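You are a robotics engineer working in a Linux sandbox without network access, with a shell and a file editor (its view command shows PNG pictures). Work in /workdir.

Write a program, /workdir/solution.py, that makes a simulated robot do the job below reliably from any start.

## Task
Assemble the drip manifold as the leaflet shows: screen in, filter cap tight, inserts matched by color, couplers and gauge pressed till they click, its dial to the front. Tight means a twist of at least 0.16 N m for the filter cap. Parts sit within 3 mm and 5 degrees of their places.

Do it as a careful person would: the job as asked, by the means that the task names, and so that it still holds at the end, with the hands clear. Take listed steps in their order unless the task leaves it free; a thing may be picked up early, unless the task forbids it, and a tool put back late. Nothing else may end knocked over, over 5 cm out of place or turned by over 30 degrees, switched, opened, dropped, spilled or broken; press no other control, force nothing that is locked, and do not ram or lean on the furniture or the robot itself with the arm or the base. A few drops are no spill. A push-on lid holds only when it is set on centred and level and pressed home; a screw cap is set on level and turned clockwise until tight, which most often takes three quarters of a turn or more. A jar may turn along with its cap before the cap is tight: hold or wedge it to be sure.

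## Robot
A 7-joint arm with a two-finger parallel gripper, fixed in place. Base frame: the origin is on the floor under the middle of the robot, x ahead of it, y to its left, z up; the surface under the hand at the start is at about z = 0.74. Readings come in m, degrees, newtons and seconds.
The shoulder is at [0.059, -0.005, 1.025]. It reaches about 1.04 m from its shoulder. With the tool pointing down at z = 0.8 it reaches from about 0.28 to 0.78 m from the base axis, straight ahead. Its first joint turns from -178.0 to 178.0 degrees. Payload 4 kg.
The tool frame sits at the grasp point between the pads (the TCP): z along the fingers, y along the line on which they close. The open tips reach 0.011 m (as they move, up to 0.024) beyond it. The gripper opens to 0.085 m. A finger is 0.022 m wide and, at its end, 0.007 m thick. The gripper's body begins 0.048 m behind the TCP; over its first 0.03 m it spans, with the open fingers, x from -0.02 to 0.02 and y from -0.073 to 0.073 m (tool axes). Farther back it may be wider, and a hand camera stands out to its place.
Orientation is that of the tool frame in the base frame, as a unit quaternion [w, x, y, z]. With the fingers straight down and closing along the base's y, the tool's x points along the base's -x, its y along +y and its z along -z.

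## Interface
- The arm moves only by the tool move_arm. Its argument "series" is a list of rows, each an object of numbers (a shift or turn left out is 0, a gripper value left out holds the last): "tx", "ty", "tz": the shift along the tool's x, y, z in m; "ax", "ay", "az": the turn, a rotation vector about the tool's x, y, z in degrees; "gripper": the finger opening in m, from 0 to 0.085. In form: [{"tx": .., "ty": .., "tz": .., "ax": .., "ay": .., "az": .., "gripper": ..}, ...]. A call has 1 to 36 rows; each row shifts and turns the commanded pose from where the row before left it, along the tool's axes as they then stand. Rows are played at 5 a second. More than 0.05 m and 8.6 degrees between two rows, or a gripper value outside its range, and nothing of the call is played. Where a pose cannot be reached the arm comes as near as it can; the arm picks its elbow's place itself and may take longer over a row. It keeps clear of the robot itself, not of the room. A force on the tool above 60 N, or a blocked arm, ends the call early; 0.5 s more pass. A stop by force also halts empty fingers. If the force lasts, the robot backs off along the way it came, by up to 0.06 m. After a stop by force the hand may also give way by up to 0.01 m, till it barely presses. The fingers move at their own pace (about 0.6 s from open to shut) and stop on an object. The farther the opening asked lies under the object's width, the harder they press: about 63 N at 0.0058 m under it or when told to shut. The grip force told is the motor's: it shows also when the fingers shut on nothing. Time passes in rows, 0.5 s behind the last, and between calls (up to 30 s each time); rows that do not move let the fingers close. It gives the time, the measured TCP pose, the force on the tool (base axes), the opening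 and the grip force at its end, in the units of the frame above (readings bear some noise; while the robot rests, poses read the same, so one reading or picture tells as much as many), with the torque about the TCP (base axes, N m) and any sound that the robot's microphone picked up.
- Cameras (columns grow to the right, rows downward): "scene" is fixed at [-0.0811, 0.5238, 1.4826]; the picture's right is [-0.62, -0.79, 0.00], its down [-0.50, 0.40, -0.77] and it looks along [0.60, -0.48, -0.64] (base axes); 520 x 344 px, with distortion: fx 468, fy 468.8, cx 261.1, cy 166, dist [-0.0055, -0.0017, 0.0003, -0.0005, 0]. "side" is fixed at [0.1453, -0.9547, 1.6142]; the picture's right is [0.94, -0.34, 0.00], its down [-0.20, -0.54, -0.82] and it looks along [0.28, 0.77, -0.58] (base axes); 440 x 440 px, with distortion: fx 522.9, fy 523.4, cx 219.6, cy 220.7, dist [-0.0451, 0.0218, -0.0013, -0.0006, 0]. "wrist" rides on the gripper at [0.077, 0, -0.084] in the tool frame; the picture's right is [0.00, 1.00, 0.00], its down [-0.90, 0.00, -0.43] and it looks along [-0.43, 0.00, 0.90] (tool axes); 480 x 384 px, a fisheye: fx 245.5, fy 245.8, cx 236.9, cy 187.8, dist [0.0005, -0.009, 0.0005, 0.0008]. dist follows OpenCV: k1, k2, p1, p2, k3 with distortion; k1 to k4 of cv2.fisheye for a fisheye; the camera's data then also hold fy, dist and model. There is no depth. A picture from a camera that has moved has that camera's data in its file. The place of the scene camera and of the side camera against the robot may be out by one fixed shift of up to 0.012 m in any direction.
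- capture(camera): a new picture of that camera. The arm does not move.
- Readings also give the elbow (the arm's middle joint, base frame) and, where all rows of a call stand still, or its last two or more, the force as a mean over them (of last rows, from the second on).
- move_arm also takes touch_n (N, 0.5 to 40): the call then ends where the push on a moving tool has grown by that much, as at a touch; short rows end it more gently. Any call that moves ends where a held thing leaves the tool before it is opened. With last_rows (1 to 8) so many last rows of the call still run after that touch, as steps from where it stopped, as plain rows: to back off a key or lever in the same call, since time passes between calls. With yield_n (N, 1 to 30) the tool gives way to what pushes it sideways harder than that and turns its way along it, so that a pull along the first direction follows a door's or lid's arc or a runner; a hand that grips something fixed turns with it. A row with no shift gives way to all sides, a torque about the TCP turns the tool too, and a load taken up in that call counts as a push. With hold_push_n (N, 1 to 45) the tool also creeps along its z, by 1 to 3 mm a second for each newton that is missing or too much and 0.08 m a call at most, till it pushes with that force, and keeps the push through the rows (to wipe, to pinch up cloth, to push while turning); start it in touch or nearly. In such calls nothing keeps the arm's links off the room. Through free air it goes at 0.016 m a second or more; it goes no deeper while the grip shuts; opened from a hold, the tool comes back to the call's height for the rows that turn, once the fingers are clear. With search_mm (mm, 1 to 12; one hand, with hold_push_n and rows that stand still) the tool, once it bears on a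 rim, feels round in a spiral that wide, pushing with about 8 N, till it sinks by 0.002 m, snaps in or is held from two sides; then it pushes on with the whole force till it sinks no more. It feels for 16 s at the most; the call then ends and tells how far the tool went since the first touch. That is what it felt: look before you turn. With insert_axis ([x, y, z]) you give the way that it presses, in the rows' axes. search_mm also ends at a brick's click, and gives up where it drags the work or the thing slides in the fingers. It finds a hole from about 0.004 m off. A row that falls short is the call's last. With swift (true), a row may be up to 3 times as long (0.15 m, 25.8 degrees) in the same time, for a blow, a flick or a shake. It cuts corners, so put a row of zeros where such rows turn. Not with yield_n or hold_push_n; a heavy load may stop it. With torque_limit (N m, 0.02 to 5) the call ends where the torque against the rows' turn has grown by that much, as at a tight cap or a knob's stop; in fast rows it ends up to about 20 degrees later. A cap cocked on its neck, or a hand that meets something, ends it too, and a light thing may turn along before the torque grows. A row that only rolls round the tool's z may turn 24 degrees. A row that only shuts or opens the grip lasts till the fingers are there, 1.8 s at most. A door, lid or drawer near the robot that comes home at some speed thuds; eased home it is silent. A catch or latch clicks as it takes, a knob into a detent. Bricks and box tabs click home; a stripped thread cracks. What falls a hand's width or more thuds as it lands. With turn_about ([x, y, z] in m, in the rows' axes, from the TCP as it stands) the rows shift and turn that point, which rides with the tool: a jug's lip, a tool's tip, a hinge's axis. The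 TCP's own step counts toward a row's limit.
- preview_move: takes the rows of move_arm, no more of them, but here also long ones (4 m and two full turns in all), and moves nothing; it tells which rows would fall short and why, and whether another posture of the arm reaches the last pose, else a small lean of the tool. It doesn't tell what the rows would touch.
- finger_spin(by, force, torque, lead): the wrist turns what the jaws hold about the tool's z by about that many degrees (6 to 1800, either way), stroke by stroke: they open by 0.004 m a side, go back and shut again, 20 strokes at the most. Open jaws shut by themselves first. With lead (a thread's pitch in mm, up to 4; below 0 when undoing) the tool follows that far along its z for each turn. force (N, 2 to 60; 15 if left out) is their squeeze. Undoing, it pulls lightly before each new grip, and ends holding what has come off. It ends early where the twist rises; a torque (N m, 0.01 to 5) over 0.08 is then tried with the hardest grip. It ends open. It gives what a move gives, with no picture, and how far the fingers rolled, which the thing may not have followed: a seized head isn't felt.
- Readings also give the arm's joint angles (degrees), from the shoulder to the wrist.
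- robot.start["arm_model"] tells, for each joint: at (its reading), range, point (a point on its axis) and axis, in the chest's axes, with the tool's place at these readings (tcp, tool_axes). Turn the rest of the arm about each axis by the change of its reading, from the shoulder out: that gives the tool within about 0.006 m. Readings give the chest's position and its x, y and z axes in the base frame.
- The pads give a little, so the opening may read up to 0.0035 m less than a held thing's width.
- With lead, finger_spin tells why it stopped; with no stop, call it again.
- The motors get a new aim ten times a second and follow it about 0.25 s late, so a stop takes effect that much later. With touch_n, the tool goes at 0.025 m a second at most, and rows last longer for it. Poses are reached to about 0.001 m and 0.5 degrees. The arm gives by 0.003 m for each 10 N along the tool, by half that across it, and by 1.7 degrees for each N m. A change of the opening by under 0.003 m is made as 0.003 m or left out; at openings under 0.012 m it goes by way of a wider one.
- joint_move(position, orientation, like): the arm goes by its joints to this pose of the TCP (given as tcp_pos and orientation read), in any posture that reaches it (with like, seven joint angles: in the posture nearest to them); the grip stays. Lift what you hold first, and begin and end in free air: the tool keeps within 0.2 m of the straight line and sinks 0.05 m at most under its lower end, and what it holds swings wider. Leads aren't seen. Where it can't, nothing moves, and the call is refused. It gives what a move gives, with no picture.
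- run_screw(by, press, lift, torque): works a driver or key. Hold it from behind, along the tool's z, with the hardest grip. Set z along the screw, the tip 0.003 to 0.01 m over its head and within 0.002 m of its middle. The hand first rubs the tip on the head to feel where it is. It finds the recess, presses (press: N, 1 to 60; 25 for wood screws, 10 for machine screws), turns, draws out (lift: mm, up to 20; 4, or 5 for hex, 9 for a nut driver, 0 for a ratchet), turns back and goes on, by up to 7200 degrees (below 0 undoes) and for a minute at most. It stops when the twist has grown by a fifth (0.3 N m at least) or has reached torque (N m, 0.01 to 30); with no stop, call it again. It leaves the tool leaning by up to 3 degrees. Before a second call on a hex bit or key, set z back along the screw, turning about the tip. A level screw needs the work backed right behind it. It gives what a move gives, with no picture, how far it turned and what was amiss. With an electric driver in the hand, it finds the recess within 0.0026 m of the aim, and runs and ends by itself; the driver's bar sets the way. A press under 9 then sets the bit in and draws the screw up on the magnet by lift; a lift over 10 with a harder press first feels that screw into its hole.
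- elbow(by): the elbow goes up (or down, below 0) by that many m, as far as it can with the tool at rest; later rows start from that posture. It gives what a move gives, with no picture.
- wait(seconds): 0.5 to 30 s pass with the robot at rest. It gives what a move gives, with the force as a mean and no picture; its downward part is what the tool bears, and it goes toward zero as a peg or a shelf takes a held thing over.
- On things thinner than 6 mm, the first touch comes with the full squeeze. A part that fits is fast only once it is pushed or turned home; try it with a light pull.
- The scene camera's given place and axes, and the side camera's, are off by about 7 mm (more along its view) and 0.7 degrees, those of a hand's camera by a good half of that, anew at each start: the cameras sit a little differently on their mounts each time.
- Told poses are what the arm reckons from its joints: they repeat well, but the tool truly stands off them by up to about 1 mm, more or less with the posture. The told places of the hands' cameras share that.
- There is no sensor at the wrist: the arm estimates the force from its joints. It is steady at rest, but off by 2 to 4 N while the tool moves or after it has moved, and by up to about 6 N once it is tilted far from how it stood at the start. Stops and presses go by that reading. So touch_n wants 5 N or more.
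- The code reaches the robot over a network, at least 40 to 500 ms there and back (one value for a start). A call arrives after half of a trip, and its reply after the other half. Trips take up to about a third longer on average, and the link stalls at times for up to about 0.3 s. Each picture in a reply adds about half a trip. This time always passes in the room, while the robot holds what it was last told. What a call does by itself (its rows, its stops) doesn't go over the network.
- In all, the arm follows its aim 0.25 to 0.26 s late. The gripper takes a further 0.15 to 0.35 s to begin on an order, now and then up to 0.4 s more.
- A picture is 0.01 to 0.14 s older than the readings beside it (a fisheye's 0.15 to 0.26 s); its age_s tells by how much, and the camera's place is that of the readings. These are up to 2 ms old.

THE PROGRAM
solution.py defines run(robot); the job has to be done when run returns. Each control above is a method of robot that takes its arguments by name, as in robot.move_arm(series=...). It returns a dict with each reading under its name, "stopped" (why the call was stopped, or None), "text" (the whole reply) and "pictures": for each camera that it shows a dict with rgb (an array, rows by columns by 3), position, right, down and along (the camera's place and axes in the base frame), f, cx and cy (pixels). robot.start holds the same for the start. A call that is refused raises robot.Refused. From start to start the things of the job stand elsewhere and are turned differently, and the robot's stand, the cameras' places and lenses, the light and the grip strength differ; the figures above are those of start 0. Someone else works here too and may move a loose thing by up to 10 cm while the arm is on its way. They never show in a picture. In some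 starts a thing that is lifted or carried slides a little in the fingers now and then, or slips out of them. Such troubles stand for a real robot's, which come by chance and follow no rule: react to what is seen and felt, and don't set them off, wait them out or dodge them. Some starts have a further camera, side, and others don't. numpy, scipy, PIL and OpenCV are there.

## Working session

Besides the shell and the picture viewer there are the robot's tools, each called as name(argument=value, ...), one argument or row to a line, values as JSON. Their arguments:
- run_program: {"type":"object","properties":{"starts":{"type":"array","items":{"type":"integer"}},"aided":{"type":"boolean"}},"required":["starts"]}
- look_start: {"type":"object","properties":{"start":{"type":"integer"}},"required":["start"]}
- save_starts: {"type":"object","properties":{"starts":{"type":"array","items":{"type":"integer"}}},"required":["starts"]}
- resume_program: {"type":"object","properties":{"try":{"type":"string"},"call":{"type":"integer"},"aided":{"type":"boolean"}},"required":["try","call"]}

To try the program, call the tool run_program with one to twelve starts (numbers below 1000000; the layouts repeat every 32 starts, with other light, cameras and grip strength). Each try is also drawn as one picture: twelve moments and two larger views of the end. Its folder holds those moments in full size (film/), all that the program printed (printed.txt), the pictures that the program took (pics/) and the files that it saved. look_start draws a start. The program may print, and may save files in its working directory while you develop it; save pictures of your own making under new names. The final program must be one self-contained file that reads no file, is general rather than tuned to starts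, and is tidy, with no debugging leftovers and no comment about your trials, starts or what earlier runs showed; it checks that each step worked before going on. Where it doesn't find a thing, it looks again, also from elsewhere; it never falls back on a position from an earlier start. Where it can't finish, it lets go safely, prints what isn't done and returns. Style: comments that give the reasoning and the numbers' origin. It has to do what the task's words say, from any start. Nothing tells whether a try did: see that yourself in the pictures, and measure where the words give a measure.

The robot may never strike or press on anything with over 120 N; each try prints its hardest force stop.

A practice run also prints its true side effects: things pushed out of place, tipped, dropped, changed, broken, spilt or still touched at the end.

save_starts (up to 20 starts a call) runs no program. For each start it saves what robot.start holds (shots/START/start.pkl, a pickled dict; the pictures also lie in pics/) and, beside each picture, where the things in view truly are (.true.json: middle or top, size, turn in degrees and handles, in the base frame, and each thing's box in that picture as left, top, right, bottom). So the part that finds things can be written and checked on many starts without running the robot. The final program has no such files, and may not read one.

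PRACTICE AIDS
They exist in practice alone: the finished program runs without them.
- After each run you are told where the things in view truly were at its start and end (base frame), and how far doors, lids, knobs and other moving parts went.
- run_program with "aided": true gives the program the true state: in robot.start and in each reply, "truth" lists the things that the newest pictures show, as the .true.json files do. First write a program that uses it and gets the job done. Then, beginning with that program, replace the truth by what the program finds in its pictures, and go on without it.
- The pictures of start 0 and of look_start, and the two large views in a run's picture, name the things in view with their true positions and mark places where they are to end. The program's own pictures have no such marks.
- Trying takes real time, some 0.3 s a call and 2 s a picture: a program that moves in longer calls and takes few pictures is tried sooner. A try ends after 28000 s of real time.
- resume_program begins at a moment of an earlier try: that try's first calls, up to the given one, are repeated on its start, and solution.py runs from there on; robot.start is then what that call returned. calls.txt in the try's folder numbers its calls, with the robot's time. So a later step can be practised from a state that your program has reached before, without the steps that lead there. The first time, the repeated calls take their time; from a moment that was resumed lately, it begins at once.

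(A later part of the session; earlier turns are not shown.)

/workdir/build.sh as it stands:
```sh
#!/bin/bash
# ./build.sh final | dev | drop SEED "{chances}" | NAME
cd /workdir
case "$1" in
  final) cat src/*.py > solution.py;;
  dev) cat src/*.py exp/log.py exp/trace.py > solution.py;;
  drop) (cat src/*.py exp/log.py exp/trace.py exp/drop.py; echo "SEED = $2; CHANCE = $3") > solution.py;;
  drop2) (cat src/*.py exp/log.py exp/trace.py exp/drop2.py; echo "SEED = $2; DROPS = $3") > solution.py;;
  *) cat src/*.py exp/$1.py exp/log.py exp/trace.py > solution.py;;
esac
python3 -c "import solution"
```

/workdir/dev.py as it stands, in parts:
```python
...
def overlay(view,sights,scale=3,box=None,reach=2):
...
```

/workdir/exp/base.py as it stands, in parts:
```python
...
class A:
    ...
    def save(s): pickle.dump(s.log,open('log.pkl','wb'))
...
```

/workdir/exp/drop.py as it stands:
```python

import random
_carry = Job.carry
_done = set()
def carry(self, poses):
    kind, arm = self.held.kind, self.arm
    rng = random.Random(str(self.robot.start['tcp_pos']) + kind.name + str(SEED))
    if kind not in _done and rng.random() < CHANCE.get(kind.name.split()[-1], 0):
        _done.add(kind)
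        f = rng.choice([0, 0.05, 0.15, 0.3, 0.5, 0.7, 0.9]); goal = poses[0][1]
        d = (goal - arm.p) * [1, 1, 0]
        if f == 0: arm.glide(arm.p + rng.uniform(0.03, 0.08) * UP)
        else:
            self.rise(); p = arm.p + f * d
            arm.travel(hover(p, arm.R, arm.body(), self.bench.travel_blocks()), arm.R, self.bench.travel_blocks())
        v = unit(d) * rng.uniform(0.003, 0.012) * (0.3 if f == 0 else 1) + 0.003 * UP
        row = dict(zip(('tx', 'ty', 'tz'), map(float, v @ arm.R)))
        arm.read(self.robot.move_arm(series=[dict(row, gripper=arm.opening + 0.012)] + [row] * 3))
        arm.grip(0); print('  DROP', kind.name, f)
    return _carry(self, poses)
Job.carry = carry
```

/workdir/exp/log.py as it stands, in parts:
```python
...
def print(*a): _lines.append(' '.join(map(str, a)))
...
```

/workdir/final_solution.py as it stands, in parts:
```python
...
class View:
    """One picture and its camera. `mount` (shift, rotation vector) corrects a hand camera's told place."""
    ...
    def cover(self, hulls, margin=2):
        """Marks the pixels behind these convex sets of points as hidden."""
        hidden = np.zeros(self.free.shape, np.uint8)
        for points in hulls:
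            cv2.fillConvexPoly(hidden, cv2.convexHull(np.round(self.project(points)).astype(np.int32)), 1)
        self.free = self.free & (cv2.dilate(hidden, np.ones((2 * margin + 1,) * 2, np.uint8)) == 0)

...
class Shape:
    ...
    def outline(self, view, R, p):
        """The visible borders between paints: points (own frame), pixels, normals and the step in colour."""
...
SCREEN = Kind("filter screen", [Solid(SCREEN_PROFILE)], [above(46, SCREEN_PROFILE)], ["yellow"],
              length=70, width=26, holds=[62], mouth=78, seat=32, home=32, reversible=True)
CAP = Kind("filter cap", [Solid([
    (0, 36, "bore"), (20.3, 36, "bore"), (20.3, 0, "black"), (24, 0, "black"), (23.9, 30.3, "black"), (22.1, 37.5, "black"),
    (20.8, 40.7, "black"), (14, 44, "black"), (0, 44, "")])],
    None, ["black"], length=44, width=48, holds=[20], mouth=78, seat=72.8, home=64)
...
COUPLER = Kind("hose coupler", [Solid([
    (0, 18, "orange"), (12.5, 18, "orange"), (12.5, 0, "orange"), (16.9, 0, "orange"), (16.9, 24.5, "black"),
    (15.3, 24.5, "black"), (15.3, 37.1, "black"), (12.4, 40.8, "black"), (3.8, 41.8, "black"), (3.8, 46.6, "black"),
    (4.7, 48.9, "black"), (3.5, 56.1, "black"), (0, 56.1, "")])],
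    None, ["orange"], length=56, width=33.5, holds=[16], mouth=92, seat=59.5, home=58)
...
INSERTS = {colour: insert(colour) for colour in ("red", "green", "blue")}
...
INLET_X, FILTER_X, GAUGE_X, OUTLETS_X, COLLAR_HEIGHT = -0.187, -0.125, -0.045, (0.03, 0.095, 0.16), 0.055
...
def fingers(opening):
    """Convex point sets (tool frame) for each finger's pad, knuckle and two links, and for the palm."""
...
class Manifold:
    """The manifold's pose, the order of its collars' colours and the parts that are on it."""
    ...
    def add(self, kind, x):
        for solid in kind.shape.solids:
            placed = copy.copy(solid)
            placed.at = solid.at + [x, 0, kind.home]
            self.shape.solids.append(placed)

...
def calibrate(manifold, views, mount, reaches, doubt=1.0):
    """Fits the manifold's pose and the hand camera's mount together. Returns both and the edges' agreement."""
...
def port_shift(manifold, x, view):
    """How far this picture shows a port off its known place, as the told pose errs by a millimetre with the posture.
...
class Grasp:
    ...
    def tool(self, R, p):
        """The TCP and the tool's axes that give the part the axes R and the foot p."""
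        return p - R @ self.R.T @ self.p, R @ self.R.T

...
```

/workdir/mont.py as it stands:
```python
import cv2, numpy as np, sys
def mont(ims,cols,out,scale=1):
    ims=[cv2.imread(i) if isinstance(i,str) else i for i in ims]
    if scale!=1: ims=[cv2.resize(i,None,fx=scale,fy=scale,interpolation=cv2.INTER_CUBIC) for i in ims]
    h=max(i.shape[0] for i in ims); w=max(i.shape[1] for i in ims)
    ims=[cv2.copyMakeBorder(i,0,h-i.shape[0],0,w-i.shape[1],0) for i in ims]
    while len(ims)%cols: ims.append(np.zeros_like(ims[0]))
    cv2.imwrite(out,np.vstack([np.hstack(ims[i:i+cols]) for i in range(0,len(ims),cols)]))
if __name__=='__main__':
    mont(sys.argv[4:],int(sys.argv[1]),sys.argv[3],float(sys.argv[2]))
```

```bash
cd /workdir && cmp solution.py final_solution.py && cmp solution.py runs/043_start6056/solution.py; python - <<'E'
from PIL import Image, ImageDraw
import glob
fs=sorted(glob.glob('runs/043_start6056/pics/*wrist.png'))
print(len(fs),[f.split('/')[-1][:3] for f in fs])
W,H=240,192
sel=fs[15:30]+fs[-45:-20]
im=Image.new('RGB',(W*8,H*5))
for i,f in enumerate(sel):
    a=Image.open(f).resize((W,H),Image.LANCZOS); ImageDraw.Draw(a).text((4,4),f.split('/')[-1][:3],fill='yellow')
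    im.paste(a,((i%8)*W,(i//8)*H))
im.save('m6056.png')
E
```

```text
101 ['000', '005', '009', '013', '017', '020', '025', '028', '032', '036', '040', '044', '047', '053', '058', '064', '076', '081', '091', '095', '099', '104', '107', '111', '116', '121', '126', '135', '141', '145', '158', '164', '168', '174', '184', '190', '194', '199', '210', '216', '220', '225', '236', '242', '247', '253', '264', '268', '272', '277', '294', '299', '303', '318', '321', '324', '329', '333', '341', '349', '352', '356', '359', '367', '371', '374', '377', '385', '389', '392', '405', '408', '411', '415', '418', '421', '426', '429', '432', '436', '441', '448', '458', '462', '466', '473', '484', '487', '493', '497', '500', '503', '507', '511', '520', '528', '531', '538', '542', '548', '561']
```

View /workdir/m6056.png

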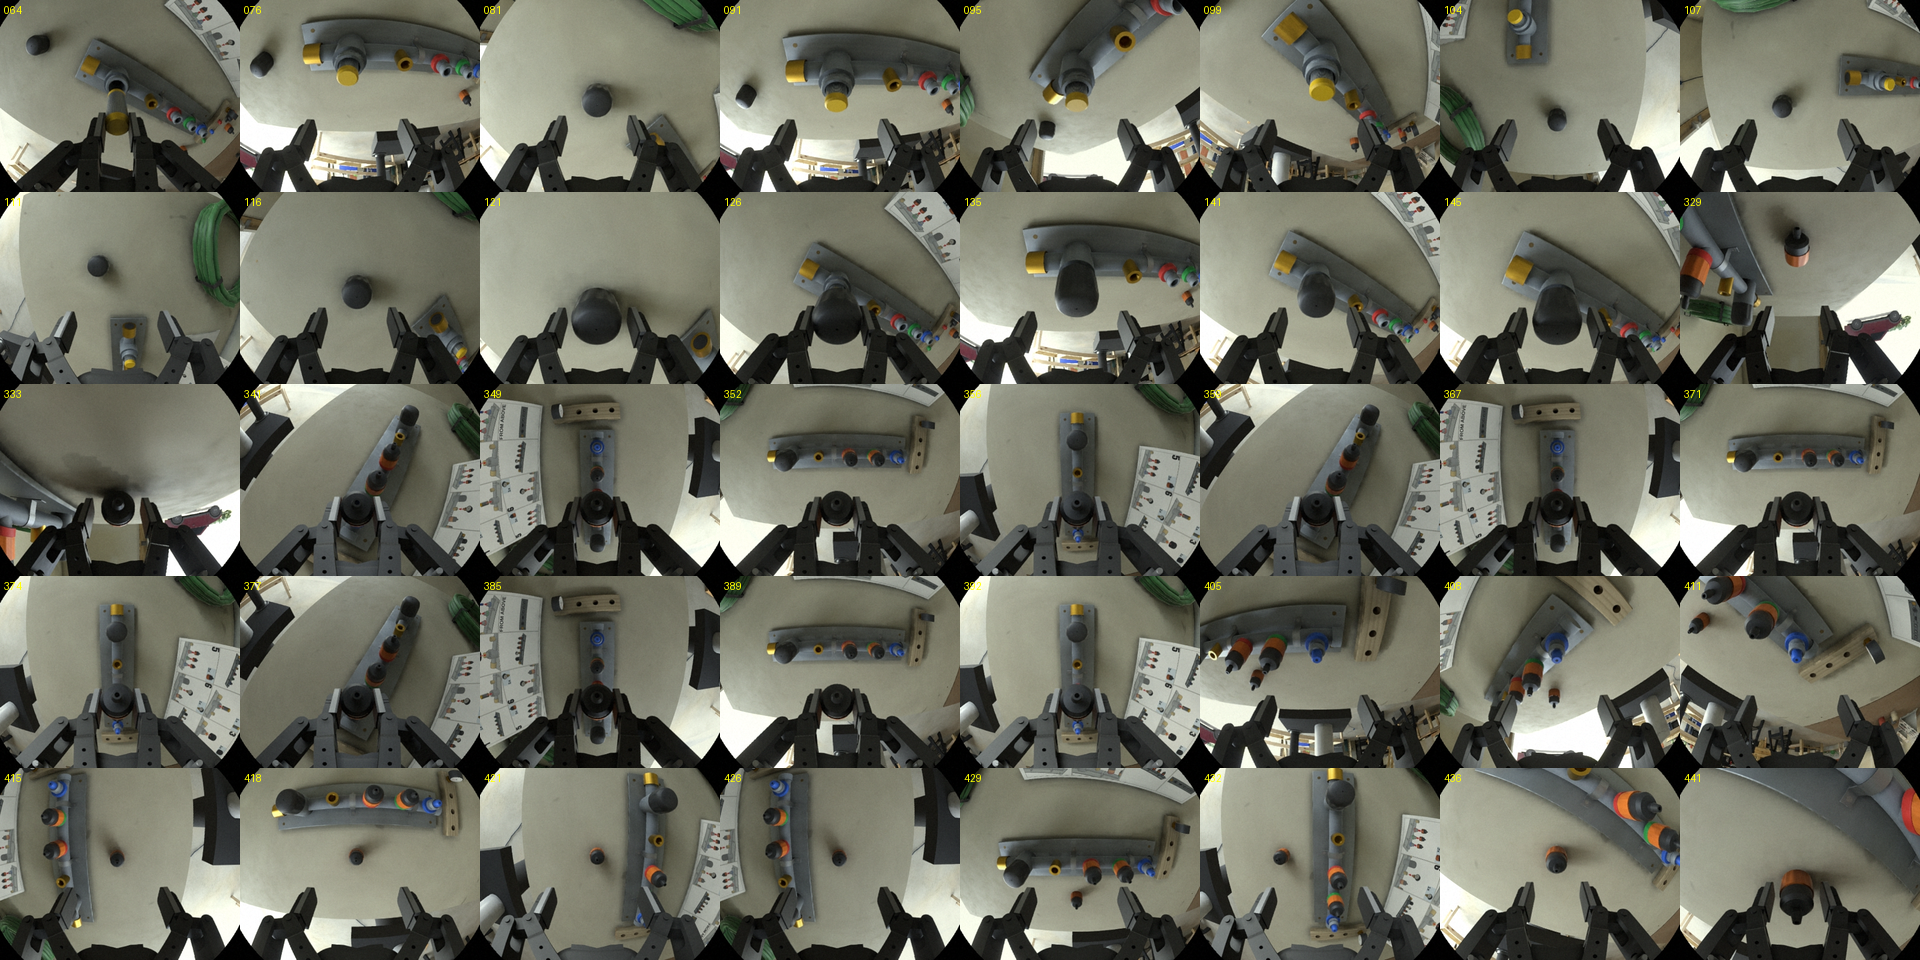

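```bash
cd /workdir && sed -n '305,325p' runs/043_start6056/calls.txt | tr '\n' ';'; cat > t_6056.py <<'E'
from dev import *
import json
from PIL import Image
D='runs/043_start6056/pics/'
def load(f):
    d=json.load(open(f[:-4]+'.json')); d['rgb']=np.array(Image.open(f).convert('RGB')); return d
fs=sorted(glob.glob(D+'*_wrist.png'))
V=[View(load(f)) for f in fs[1:13]]
for v in V: v.cover([p@v.tool.T+v.tcp for p in fingers(0.085)],4)
m=Manifold([0.59,0.19,0.74],-90,('red','green','blue')); m,mount,a=calibrate(m,V,np.zeros(6),(10,6,4,3,2,2)); print('\n',m.p,mount,a)
for k,x in [(SCREEN,FILTER_X),(CAP,FILTER_X)]+[(INSERTS[c],x) for c,x in zip(m.colours,OUTLETS_X)]+[(COUPLER,x) for x in OUTLETS_X[:2]]: m.add(k,x)
import dev
_f=fit_edges; last={}
def fe(*a,**k): r=_f(*a,**k); last['r']=r; return r
dev.fit_edges=fe
ims=[]
for k in (341,359,377,448):
    v=View(load(D+'%d_wrist.png'%k),mount); v.cover([p@v.tool.T+v.tcp for p in fingers(0.0335)],4)
    c=v.tcp+v.tool[:,2]*0.015; v.cover([c+0.02*np.array(list(itertools.product((-1,1),repeat=3)))],4)
    s=port_shift(m,OUTLETS_X[2],v); print(k,s,round(last['r'][1],2),last['r'][0][:3]*1000,len(m.shape.outline(v,m.R,m.p)[0]))
    if k in (341,448): ims.append(overlay(v,[(m.shape,m.R,m.p)],2))
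row=[cv2.resize(cv2.imread(D+'%d_wrist.png'%k),(384,307)) for k in (466,473,507,528,561)]
cv2.imwrite('m6056b.png',np.vstack([np.hstack(ims),np.hstack(row)]))
E
python t_6056.py
```

```text
305 776.8 s joint_move;306 791.4 s joint_move;307 792.9 s wait;308 793.3 s capture;309 798.9 s joint_move;310 800.3 s wait;311 800.7 s capture;312 806.6 s joint_move;313 808.0 s wait;314 808.4 s capture;315 814.9 s joint_move;316 816.4 s wait;317 816.7 s capture;318 818.4 s move_arm;319 822.3 s move_arm;320 824.0 s move_arm;321 825.9 s move_arm;322 827.2 s joint_move;323 841.7 s joint_move;324 843.1 s wait;325 843.5 s capture;
 [0.5903 0.19   0.7399] [ 0.0039  0.0007  0.0019 -0.0107 -0.0012  0.0025] 0.6754148977228869
341 [ 0.0001 -0.0004  0.0004] 0.71 [ 0.1156 -0.3544  0.3579] 388
359 [ 0.0003 -0.0001 -0.    ] 0.72 [ 0.2909 -0.0959 -0.0374] 376
377 [ 0.0008 -0.0006  0.0001] 0.7 [ 0.7614 -0.5861  0.067 ] 372
448 [ 0.0006 -0.0007 -0.0002] 0.66 [ 0.5717 -0.7072 -0.1675] 430
```

View /workdir/m6056b.png

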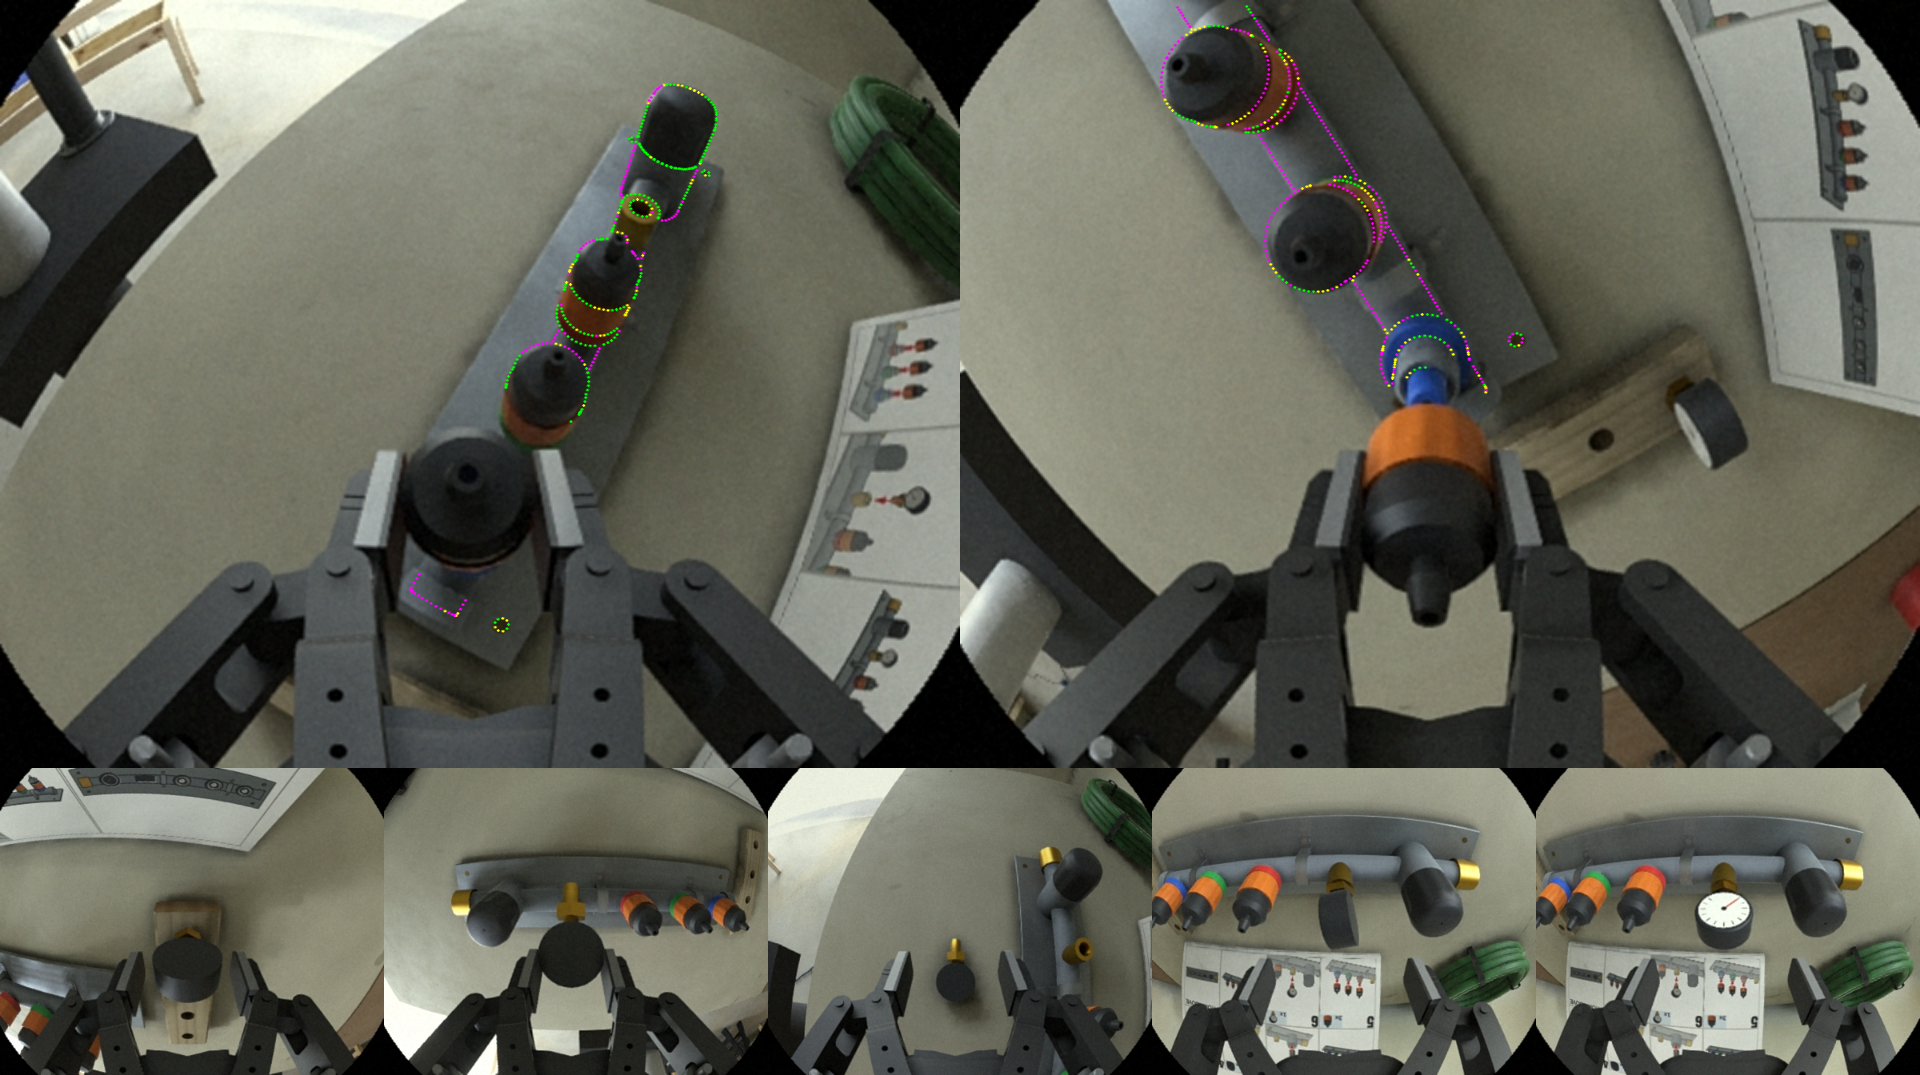

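run_program(
  starts=[11200,22401,33602,44803,56004,67205,78407,89609,100812,112013,123217,134418],
)

```text
start 11200: the program ran to its end; ended at 615 s after 290 calls; force stops 0; side effects: none; picture: runs/044_start11200/film.png
truly, at the start (base frame, m): filter screen middle [0.4, 0.317, 0.775], turned -75.0 degrees; red flow insert middle [0.617, -0.184, 0.761], turned -93.0 degrees; green flow insert middle [0.525, -0.179, 0.761], turned -93.0 degrees; blue flow insert middle [0.571, -0.182, 0.761], turned -93.0 degrees; filter cap middle [0.574, 0.398, 0.762], turned -109.0 degrees; pressure gauge middle [0.669, -0.187, 0.781], turned -93.0 degrees; hose coupler middle [0.395, -0.164, 0.768], turned -59.0 degrees; hose coupler middle [0.583, -0.303, 0.768], turned -82.0 degrees; hose coupler middle [0.762, -0.253, 0.768], turned -58.0 degrees; parts holder middle [0.597, -0.183, 0.751], turned -93.0 degrees
truly, at the end (base frame, m): filter screen middle [0.541, 0.215, 0.807], turned -90.0 degrees; red flow insert middle [0.54, 0.06, 0.816], turned -78.0 degrees; green flow insert middle [0.54, -0.005, 0.816], turned -78.0 degrees; blue flow insert middle [0.54, -0.07, 0.816], turned -93.0 degrees; filter cap middle [0.54, 0.215, 0.826], turned -120.0 degrees; pressure gauge middle [0.54, 0.135, 0.828], turned -91.0 degrees; hose coupler middle [0.54, 0.06, 0.826], turned -29.0 degrees; hose coupler middle [0.54, -0.005, 0.826], turned -111.0 degrees; hose coupler middle [0.54, -0.07, 0.826], turned 2.0 degrees; drip manifold middle [0.54, 0.09, 0.779], turned -90.0 degrees; leaflet middle [0.853, 0.028, 0.873], turned -77.0 degrees; parts holder middle [0.597, -0.183, 0.751], turned -93.0 degrees
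filter screen fitted
filter cap fitted
red insert fitted
green insert fitted
blue insert fitted
hose coupler fitted
hose coupler fitted
hose coupler fitted
pressure gauge fitted

start 22401: the program ran to its end; ended at 655 s after 304 calls; force stops 0; side effects: none; picture: runs/044_start22401/film.png
truly, at the start (base frame, m): filter screen middle [0.458, 0.407, 0.775], turned -82.0 degrees; red flow insert middle [0.597, -0.134, 0.761], turned -83.0 degrees; green flow insert middle [0.506, -0.145, 0.761], turned -83.0 degrees; blue flow insert middle [0.552, -0.139, 0.761], turned -83.0 degrees; filter cap middle [0.629, 0.399, 0.762], turned -174.0 degrees; pressure gauge middle [0.649, -0.128, 0.781], turned -83.0 degrees; hose coupler middle [0.457, -0.236, 0.768], turned -85.0 degrees; hose coupler middle [0.64, -0.239, 0.768], turned -89.0 degrees; hose coupler middle [0.705, -0.273, 0.756], turned -96.0 degrees; drip manifold middle [0.59, 0.14, 0.779], turned -90.0 degrees
truly, at the end (base frame, m): filter screen middle [0.59, 0.265, 0.807], turned -104.0 degrees; red flow insert middle [0.591, 0.11, 0.816], turned -54.0 degrees; green flow insert middle [0.591, 0.045, 0.816], turned -77.0 degrees; blue flow insert middle [0.592, -0.02, 0.816], turned -69.0 degrees; filter cap middle [0.59, 0.265, 0.826], turned 176.0 degrees; pressure gauge middle [0.59, 0.185, 0.828], turned -89.0 degrees; hose coupler middle [0.591, 0.11, 0.826], turned -39.0 degrees; hose coupler middle [0.591, 0.045, 0.826], turned 0.0 degrees; hose coupler middle [0.591, -0.02, 0.826], turned -173.0 degrees; drip manifold middle [0.591, 0.14, 0.779], turned -90.0 degrees; leaflet middle [0.865, 0.045, 0.873], turned -98.0 degrees; parts holder middle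 [0.577, -0.136, 0.751], turned -83.0 degrees
filter screen fitted
filter cap fitted
red insert fitted
green insert fitted
blue insert fitted
hose coupler fitted
hose coupler fitted
hose coupler fitted
pressure gauge fitted

start 33602: the program ran to its end; ended at 1149 s after 456 calls; force stops 0; side effects: none; picture: runs/044_start33602/film.png
truly, at the start (base frame, m): filter screen middle [0.541, 0.429, 0.775], turned 55.0 degrees; red flow insert middle [0.7, -0.032, 0.761], turned -90.0 degrees; green flow insert middle [0.608, -0.032, 0.761], turned -90.0 degrees; blue flow insert middle [0.654, -0.032, 0.761], turned -90.0 degrees; filter cap middle [0.699, 0.517, 0.762], turned -87.0 degrees; pressure gauge middle [0.752, -0.032, 0.781], turned -90.0 degrees; hose coupler middle [0.54, -0.109, 0.768], turned -83.0 degrees; hose coupler middle [0.644, -0.117, 0.756], turned 127.0 degrees; hose coupler middle [0.752, -0.128, 0.756], turned 177.0 degrees; parts holder middle [0.68, -0.032, 0.751], turned -90.0 degrees
truly, at the end (base frame, m): filter screen middle [0.639, 0.366, 0.807], turned 41.0 degrees; red flow insert middle [0.64, 0.21, 0.816], turned -75.0 degrees; green flow insert middle [0.64, 0.145, 0.816], turned -75.0 degrees; blue flow insert middle [0.64, 0.08, 0.816], turned -75.0 degrees; filter cap middle [0.64, 0.365, 0.826], turned -99.0 degrees; pressure gauge middle [0.64, 0.285, 0.828], turned -90.0 degrees; hose coupler middle [0.64, 0.21, 0.826], turned -54.0 degrees; hose coupler middle [0.64, 0.145, 0.826], turned -179.0 degrees; hose coupler middle [0.64, 0.08, 0.826], turned -166.0 degrees; drip manifold middle [0.64, 0.24, 0.779], turned -90.0 degrees; leaflet middle [0.967, 0.148, 0.873], turned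 -100.0 degrees; parts holder middle [0.68, -0.032, 0.751], turned -90.0 degrees
filter screen fitted
filter cap fitted
red insert fitted
green insert fitted
blue insert fitted
hose coupler fitted
hose coupler fitted
  the hose coupler won't go into its port
hose coupler fitted
pressure gauge fitted

start 44803: the program ran to its end; ended at 710 s after 332 calls; force stops 0; side effects: none; picture: runs/044_start44803/film.png
truly, at the start (base frame, m): filter screen middle [0.469, 0.442, 0.775], turned -102.0 degrees; red flow insert middle [0.649, -0.023, 0.761], turned -86.0 degrees; green flow insert middle [0.557, -0.029, 0.761], turned -86.0 degrees; blue flow insert middle [0.603, -0.026, 0.761], turned -86.0 degrees; filter cap middle [0.636, 0.556, 0.762], turned -120.0 degrees; pressure gauge middle [0.701, -0.02, 0.781], turned -86.0 degrees; hose coupler middle [0.464, -0.037, 0.768], turned -77.0 degrees; hose coupler middle [0.536, -0.114, 0.768], turned -61.0 degrees; hose coupler middle [0.665, -0.131, 0.756], turned -115.0 degrees; drip manifold middle [0.59, 0.24, 0.779], turned -90.0 degrees; parts holder middle [0.629, -0.024, 0.751], turned -86.0 degrees
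truly, at the end (base frame, m): filter screen middle [0.59, 0.365, 0.807], turned -107.0 degrees; red flow insert middle [0.59, 0.21, 0.816], turned -70.0 degrees; green flow insert middle [0.59, 0.145, 0.816], turned -70.0 degrees; blue flow insert middle [0.59, 0.08, 0.816], turned -70.0 degrees; filter cap middle [0.59, 0.365, 0.826], turned -130.0 degrees; pressure gauge middle [0.59, 0.285, 0.828], turned -91.0 degrees; hose coupler middle [0.59, 0.21, 0.826], turned -59.0 degrees; hose coupler middle [0.59, 0.145, 0.826], turned 15.0 degrees; hose coupler middle [0.59, 0.08, 0.826], turned -164.0 degrees; drip manifold middle [0.59, 0.24, 0.779], turned -90.0 degrees; leaflet middle [0.893, 0.159, 0.873], turned -76.0 degrees; parts holder middle [0.628, -0.025, 0.751], turned -86.0 degrees
filter screen fitted
filter cap fitted
red insert fitted
green insert fitted
blue insert fitted
hose coupler fitted
hose coupler fitted
hose coupler fitted
pressure gauge fitted

start 56004: the program ran to its end; ended at 788 s after 371 calls; force stops 0; side effects: none; picture: runs/044_start56004/film.png
truly, at the start (base frame, m): filter screen middle [0.508, 0.425, 0.775], turned -66.0 degrees; red flow insert middle [0.661, -0.13, 0.761], turned -91.0 degrees; green flow insert middle [0.569, -0.128, 0.761], turned -91.0 degrees; blue flow insert middle [0.615, -0.129, 0.761], turned -91.0 degrees; filter cap middle [0.688, 0.444, 0.762], turned -68.0 degrees; pressure gauge middle [0.713, -0.131, 0.781], turned -91.0 degrees; hose coupler middle [0.555, -0.209, 0.756], turned -96.0 degrees; hose coupler middle [0.592, -0.266, 0.768], turned -97.0 degrees; hose coupler middle [0.741, -0.254, 0.756], turned -29.0 degrees; parts holder middle [0.641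, -0.129, 0.751], turned -91.0 degrees
truly, at the end (base frame, m): filter screen middle [0.641, 0.266, 0.807], turned -80.0 degrees; red flow insert middle [0.64, 0.11, 0.816], turned -61.0 degrees; green flow insert middle [0.64, 0.045, 0.816], turned -75.0 degrees; blue flow insert middle [0.64, -0.02, 0.816], turned -76.0 degrees; filter cap middle [0.64, 0.265, 0.826], turned -65.0 degrees; pressure gauge middle [0.64, 0.185, 0.828], turned -91.0 degrees; hose coupler middle [0.64, 0.11, 0.826], turned 31.0 degrees; hose coupler middle [0.64, 0.045, 0.826], turned -7.0 degrees; hose coupler middle [0.64, -0.02, 0.826], turned -165.0 degrees; drip manifold middle [0.64, 0.14, 0.779], turned -90.0 degrees; leaflet middle [0.929, 0.054, 0.873], turned -79.0 degrees; parts holder middle [0.641, -0.129, 0.751], turned -91.0 degrees
filter screen fitted
filter cap fitted
red insert fitted
green insert fitted
blue insert fitted
hose coupler fitted
hose coupler fitted
hose coupler fitted
pressure gauge fitted

start 67205: the program ran to its end; ended at 635 s after 309 calls; force stops 0; side effects: none; picture: runs/044_start67205/film.png
truly, at the start (base frame, m): filter screen middle [0.491, 0.408, 0.775], turned -4.0 degrees; red flow insert middle [0.67, -0.123, 0.761], turned -92.0 degrees; green flow insert middle [0.578, -0.12, 0.761], turned -92.0 degrees; blue flow insert middle [0.624, -0.122, 0.761], turned -92.0 degrees; filter cap middle [0.616, 0.402, 0.762], turned -80.0 degrees; pressure gauge middle [0.722, -0.125, 0.781], turned -92.0 degrees; hose coupler middle [0.463, -0.158, 0.768], turned -77.0 degrees; hose coupler middle [0.628, -0.238, 0.756], turned -128.0 degrees; hose coupler middle [0.742, -0.237, 0.768], turned -111.0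 degrees; drip manifold middle [0.59, 0.14, 0.779], turned -90.0 degrees
truly, at the end (base frame, m): filter screen middle [0.59, 0.266, 0.807], turned -19.0 degrees; red flow insert middle [0.59, 0.111, 0.816], turned -61.0 degrees; green flow insert middle [0.59, 0.045, 0.816], turned -76.0 degrees; blue flow insert middle [0.59, -0.02, 0.816], turned -76.0 degrees; filter cap middle [0.59, 0.265, 0.826], turned -75.0 degrees; pressure gauge middle [0.59, 0.185, 0.828], turned -88.0 degrees; hose coupler middle [0.59, 0.11, 0.826], turned -47.0 degrees; hose coupler middle [0.59, 0.045, 0.826], turned 162.0 degrees; hose coupler middle [0.59, -0.02, 0.826], turned -52.0 degrees; drip manifold middle [0.59, 0.14, 0.779], turned -90.0 degrees; leaflet middle [0.906, 0.029, 0.873], turned -77.0 degrees; parts holder middle [0.649, -0.123, 0.751], turned -92.0 degrees
filter screen fitted
filter cap fitted
red insert fitted
green insert fitted
blue insert fitted
hose coupler fitted
hose coupler fitted
hose coupler fitted
pressure gauge fitted

start 78407: the program ran to its end; ended at 615 s after 300 calls; force stops 0; side effects: none; picture: runs/044_start78407/film.png
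truly, at the start (base frame, m): filter screen middle [0.561, 0.508, 0.775], turned 16.0 degrees; red flow insert middle [0.625, -0.073, 0.761], turned -92.0 degrees; green flow insert middle [0.533, -0.07, 0.761], turned -92.0 degrees; blue flow insert middle [0.579, -0.071, 0.761], turned -92.0 degrees; filter cap middle [0.633, 0.459, 0.762], turned -99.0 degrees; pressure gauge middle [0.677, -0.075, 0.781], turned -92.0 degrees; hose coupler middle [0.57, -0.179, 0.768], turned -83.0 degrees; hose coupler middle [0.626, -0.191, 0.768], turned -80.0 degrees; hose coupler middle [0.769, -0.139, 0.768], turned -62.0 degrees
truly, at the end (base frame, m): filter screen middle [0.59, 0.315, 0.807], turned 0.0 degrees; red flow insert middle [0.59, 0.16, 0.816], turned -61.0 degrees; green flow insert middle [0.59, 0.096, 0.816], turned -61.0 degrees; blue flow insert middle [0.59, 0.03, 0.816], turned -76.0 degrees; filter cap middle [0.59, 0.315, 0.826], turned -112.0 degrees; pressure gauge middle [0.59, 0.235, 0.828], turned -92.0 degrees; hose coupler middle [0.59, 0.16, 0.826], turned -54.0 degrees; hose coupler middle [0.59, 0.095, 0.826], turned -5.0 degrees; hose coupler middle [0.59, 0.03, 0.826], turned -18.0 degrees; drip manifold middle [0.59, 0.19, 0.779], turned -90.0 degrees; leaflet middle [0.882, 0.137, 0.873], turned -96.0 degrees; parts holder middle [0.604, -0.072, 0.751], turned -92.0 degrees
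filter screen fitted
filter cap fitted
red insert fitted
green insert fitted
blue insert fitted
hose coupler fitted
hose coupler fitted
hose coupler fitted
pressure gauge fitted

start 89609: the program ran to its end; ended at 602 s after 284 calls; force stops 0; side effects: none; picture: runs/044_start89609/film.png
truly, at the start (base frame, m): filter screen middle [0.625, 0.238, 0.775], turned -82.0 degrees; red flow insert middle [0.51, -0.181, 0.761], turned -82.0 degrees; green flow insert middle [0.418, -0.194, 0.761], turned -82.0 degrees; blue flow insert middle [0.464, -0.187, 0.761], turned -82.0 degrees; filter cap middle [0.588, 0.348, 0.762], turned -102.0 degrees; pressure gauge middle [0.561, -0.174, 0.781], turned -82.0 degrees; hose coupler middle [0.446, -0.275, 0.768], turned -107.0 degrees; hose coupler middle [0.658, -0.144, 0.768], turned -114.0 degrees; hose coupler middle [0.699, -0.271, 0.768], turned -109.0 degrees; drip manifold middle [0.54, 0.09, 0.779], turned -90.0 degrees
truly, at the end (base frame, m): filter screen middle [0.54, 0.216, 0.807], turned -82.0 degrees; red flow insert middle [0.54, 0.06, 0.816], turned -68.0 degrees; green flow insert middle [0.54, -0.005, 0.816], turned -52.0 degrees; blue flow insert middle [0.54, -0.07, 0.816], turned -67.0 degrees; filter cap middle [0.54, 0.215, 0.826], turned -100.0 degrees; pressure gauge middle [0.54, 0.135, 0.828], turned -91.0 degrees; hose coupler middle [0.54, 0.06, 0.826], turned -76.0 degrees; hose coupler middle [0.54, -0.005, 0.826], turned -159.0 degrees; hose coupler middle [0.54, -0.07, 0.826], turned -138.0 degrees; drip manifold middle [0.54, 0.09, 0.779], turned -90.0 degrees; leaflet middle [0.838, 0.003, 0.873], turned -79.0 degrees; parts holder middle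 [0.489, -0.183, 0.751], turned -82.0 degrees
filter screen fitted
filter cap fitted
red insert fitted
green insert fitted
blue insert fitted
hose coupler fitted
hose coupler fitted
hose coupler fitted
pressure gauge fitted

start 100812: the program ran to its end; ended at 649 s after 303 calls; force stops 0; side effects: none; picture: runs/044_start100812/film.png
truly, at the start (base frame, m): filter screen middle [0.414, 0.293, 0.775], turned -118.0 degrees; red flow insert middle [0.558, -0.136, 0.761], turned -87.0 degrees; green flow insert middle [0.466, -0.141, 0.761], turned -87.0 degrees; blue flow insert middle [0.512, -0.139, 0.761], turned -87.0 degrees; filter cap middle [0.521, 0.468, 0.762], turned -66.0 degrees; pressure gauge middle [0.61, -0.134, 0.781], turned -87.0 degrees; hose coupler middle [0.41, -0.138, 0.768], turned -88.0 degrees; hose coupler middle [0.522, -0.252, 0.756], turned 73.0 degrees; hose coupler middle [0.621, -0.267, 0.768], turned -106.0 degrees; drip manifold middle [0.54, 0.14, 0.779], turned -90.0 degrees
truly, at the end (base frame, m): filter screen middle [0.539, 0.265, 0.807], turned -133.0 degrees; red flow insert middle [0.54, 0.11, 0.816], turned -57.0 degrees; green flow insert middle [0.54, 0.045, 0.816], turned -72.0 degrees; blue flow insert middle [0.54, -0.02, 0.816], turned -72.0 degrees; filter cap middle [0.54, 0.265, 0.826], turned -77.0 degrees; pressure gauge middle [0.54, 0.185, 0.828], turned -89.0 degrees; hose coupler middle [0.54, 0.11, 0.826], turned -58.0 degrees; hose coupler middle [0.54, 0.045, 0.826], turned -178.0 degrees; hose coupler middle [0.54, -0.02, 0.826], turned -135.0 degrees; drip manifold middle [0.54, 0.14, 0.779], turned -90.0 degrees; leaflet middle [0.814, 0.054, 0.873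], turned -93.0 degrees; parts holder middle [0.538, -0.137, 0.751], turned -87.0 degrees
filter screen fitted
filter cap fitted
red insert fitted
green insert fitted
blue insert fitted
hose coupler fitted
hose coupler fitted
hose coupler fitted
pressure gauge fitted

start 112013: the program ran to its end; ended at 691 s after 314 calls; force stops 0; side effects: none; picture: runs/044_start112013/film.png
truly, at the start (base frame, m): filter screen middle [0.491, 0.425, 0.775], turned 33.0 degrees; red flow insert middle [0.571, -0.129, 0.761], turned -98.0 degrees; green flow insert middle [0.48, -0.116, 0.761], turned -98.0 degrees; blue flow insert middle [0.526, -0.122, 0.761], turned -98.0 degrees; filter cap middle [0.591, 0.397, 0.762], turned -112.0 degrees; pressure gauge middle [0.623, -0.136, 0.781], turned -98.0 degrees; hose coupler middle [0.482, -0.231, 0.768], turned -120.0 degrees; hose coupler middle [0.562, -0.212, 0.768], turned -84.0 degrees; hose coupler middle [0.68, -0.237, 0.768], turned -78.0 degrees; parts holder middle [0.551, -0.126, 0.751], turned -98.0 degrees; drip manifold middle [0.54, 0.14, 0.779], turned -90.0 degrees
truly, at the end (base frame, m): filter screen middle [0.54, 0.266, 0.807], turned 17.0 degrees; red flow insert middle [0.54, 0.11, 0.816], turned -68.0 degrees; green flow insert middle [0.54, 0.045, 0.816], turned -83.0 degrees; blue flow insert middle [0.54, -0.02, 0.816], turned -64.0 degrees; filter cap middle [0.54, 0.265, 0.826], turned -110.0 degrees; pressure gauge middle [0.54, 0.185, 0.828], turned -90.0 degrees; hose coupler middle [0.54, 0.11, 0.826], turned -75.0 degrees; hose coupler middle [0.54, 0.045, 0.826], turned 6.0 degrees; hose coupler middle [0.54, -0.02, 0.826], turned -104.0 degrees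; drip manifold middle [0.54, 0.14, 0.779], turned -90.0 degrees; leaflet middle [0.851, 0.023, 0.873], turned -88.0 degrees; parts holder middle [0.551, -0.125, 0.751], turned -98.0 degrees
filter screen fitted
filter cap fitted
red insert fitted
green insert fitted
blue insert fitted
hose coupler fitted
hose coupler fitted
  the hose coupler is not where it was
hose coupler fitted
pressure gauge fitted

start 123217: the program ran to its end; ended at 781 s after 329 calls; force stops 0; side effects: none; picture: runs/044_start123217/film.png
truly, at the start (base frame, m): filter screen middle [0.416, 0.375, 0.775], turned 112.0 degrees; red flow insert middle [0.667, -0.024, 0.761], turned -81.0 degrees; green flow insert middle [0.576, -0.038, 0.761], turned -81.0 degrees; blue flow insert middle [0.622, -0.031, 0.761], turned -81.0 degrees; filter cap middle [0.568, 0.543, 0.762], turned -97.0 degrees; pressure gauge middle [0.719, -0.016, 0.781], turned -81.0 degrees; hose coupler middle [0.38, -0.078, 0.768], turned -73.0 degrees; hose coupler middle [0.543, -0.153, 0.768], turned -100.0 degrees; hose coupler middle [0.637, -0.16, 0.768], turned -112.0 degrees; drip manifold middle [0.54, 0.24, 0.779], turned -90.0 degrees
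truly, at the end (base frame, m): filter screen middle [0.541, 0.365, 0.807], turned 96.0 degrees; red flow insert middle [0.54, 0.21, 0.816], turned -48.0 degrees; green flow insert middle [0.54, 0.146, 0.816], turned -65.0 degrees; blue flow insert middle [0.54, 0.08, 0.816], turned -64.0 degrees; filter cap middle [0.54, 0.365, 0.826], turned -108.0 degrees; pressure gauge middle [0.54, 0.285, 0.828], turned -91.0 degrees; hose coupler middle [0.54, 0.21, 0.826], turned -28.0 degrees; hose coupler middle [0.54, 0.145, 0.826], turned -24.0 degrees; hose coupler middle [0.54, 0.08, 0.826], turned -37.0 degrees; drip manifold middle [0.54, 0.24, 0.779], turned -90.0 degrees; leaflet middle [0.866, 0.177, 0.873], turned -91.0 degrees; parts holder middle [0.647, -0.027, 0.751], turned -81.0 degrees
filter screen fitted
  the filter cap is not where it was
filter cap fitted
red insert fitted
green insert fitted
blue insert fitted
hose coupler fitted
hose coupler fitted
hose coupler fitted
pressure gauge fitted

start 134418: the program ran to its end; ended at 660 s after 278 calls; force stops 0; side effects: none; picture: runs/044_start134418/film.png
truly, at the start (base frame, m): filter screen middle [0.623, 0.269, 0.775], turned -129.0 degrees; red flow insert middle [0.599, -0.141, 0.761], turned -86.0 degrees; green flow insert middle [0.508, -0.147, 0.761], turned -86.0 degrees; blue flow insert middle [0.553, -0.144, 0.761], turned -86.0 degrees; filter cap middle [0.557, 0.473, 0.762], turned 25.0 degrees; pressure gauge middle [0.651, -0.138, 0.781], turned -86.0 degrees; hose coupler middle [0.438, -0.178, 0.768], turned -111.0 degrees; hose coupler middle [0.513, -0.27, 0.768], turned -89.0 degrees; hose coupler middle [0.638, -0.265, 0.768], turned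 -92.0 degrees; drip manifold middle [0.54, 0.14, 0.779], turned -90.0 degrees
truly, at the end (base frame, m): filter screen middle [0.539, 0.265, 0.807], turned -129.0 degrees; red flow insert middle [0.54, 0.11, 0.816], turned -60.0 degrees; green flow insert middle [0.54, 0.045, 0.816], turned -72.0 degrees; blue flow insert middle [0.54, -0.02, 0.816], turned -72.0 degrees; filter cap middle [0.54, 0.265, 0.826], turned 14.0 degrees; pressure gauge middle [0.54, 0.185, 0.828], turned -91.0 degrees; hose coupler middle [0.54, 0.11, 0.826], turned -66.0 degrees; hose coupler middle [0.54, 0.045, 0.826], turned 0.0 degrees; hose coupler middle [0.54, -0.02, 0.826], turned -122.0 degrees; drip manifold middle [0.54, 0.14, 0.779], turned -90.0 degrees; leaflet middle [0.828, 0.066, 0.873], turned -91.0 degrees; parts holder middle [0.579, -0.143, 0.751], turned -86.0 degrees
filter screen fitted
filter cap fitted
red insert fitted
green insert fitted
blue insert fitted
hose coupler fitted
hose coupler fitted
hose coupler fitted
pressure gauge fitted
```

```bash
cd /workdir && cmp solution.py final_solution.py && ./build.sh dev && python - <<'E'
from PIL import Image, ImageDraw
import glob
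fs=sorted(glob.glob('runs/044_start33602/pics/*wrist.png'))
W,H=240,192
sel=fs[-38:-6]
im=Image.new('RGB',(W*8,H*4))
for i,f in enumerate(sel):
    a=Image.open(f).resize((W,H),Image.LANCZOS); ImageDraw.Draw(a).text((4,4),f.split('/')[-1][:3],fill='yellow')
    im.paste(a,((i%8)*W,(i//8)*H))
im.save('m33602.png')
E
```

```text
(no output)
```

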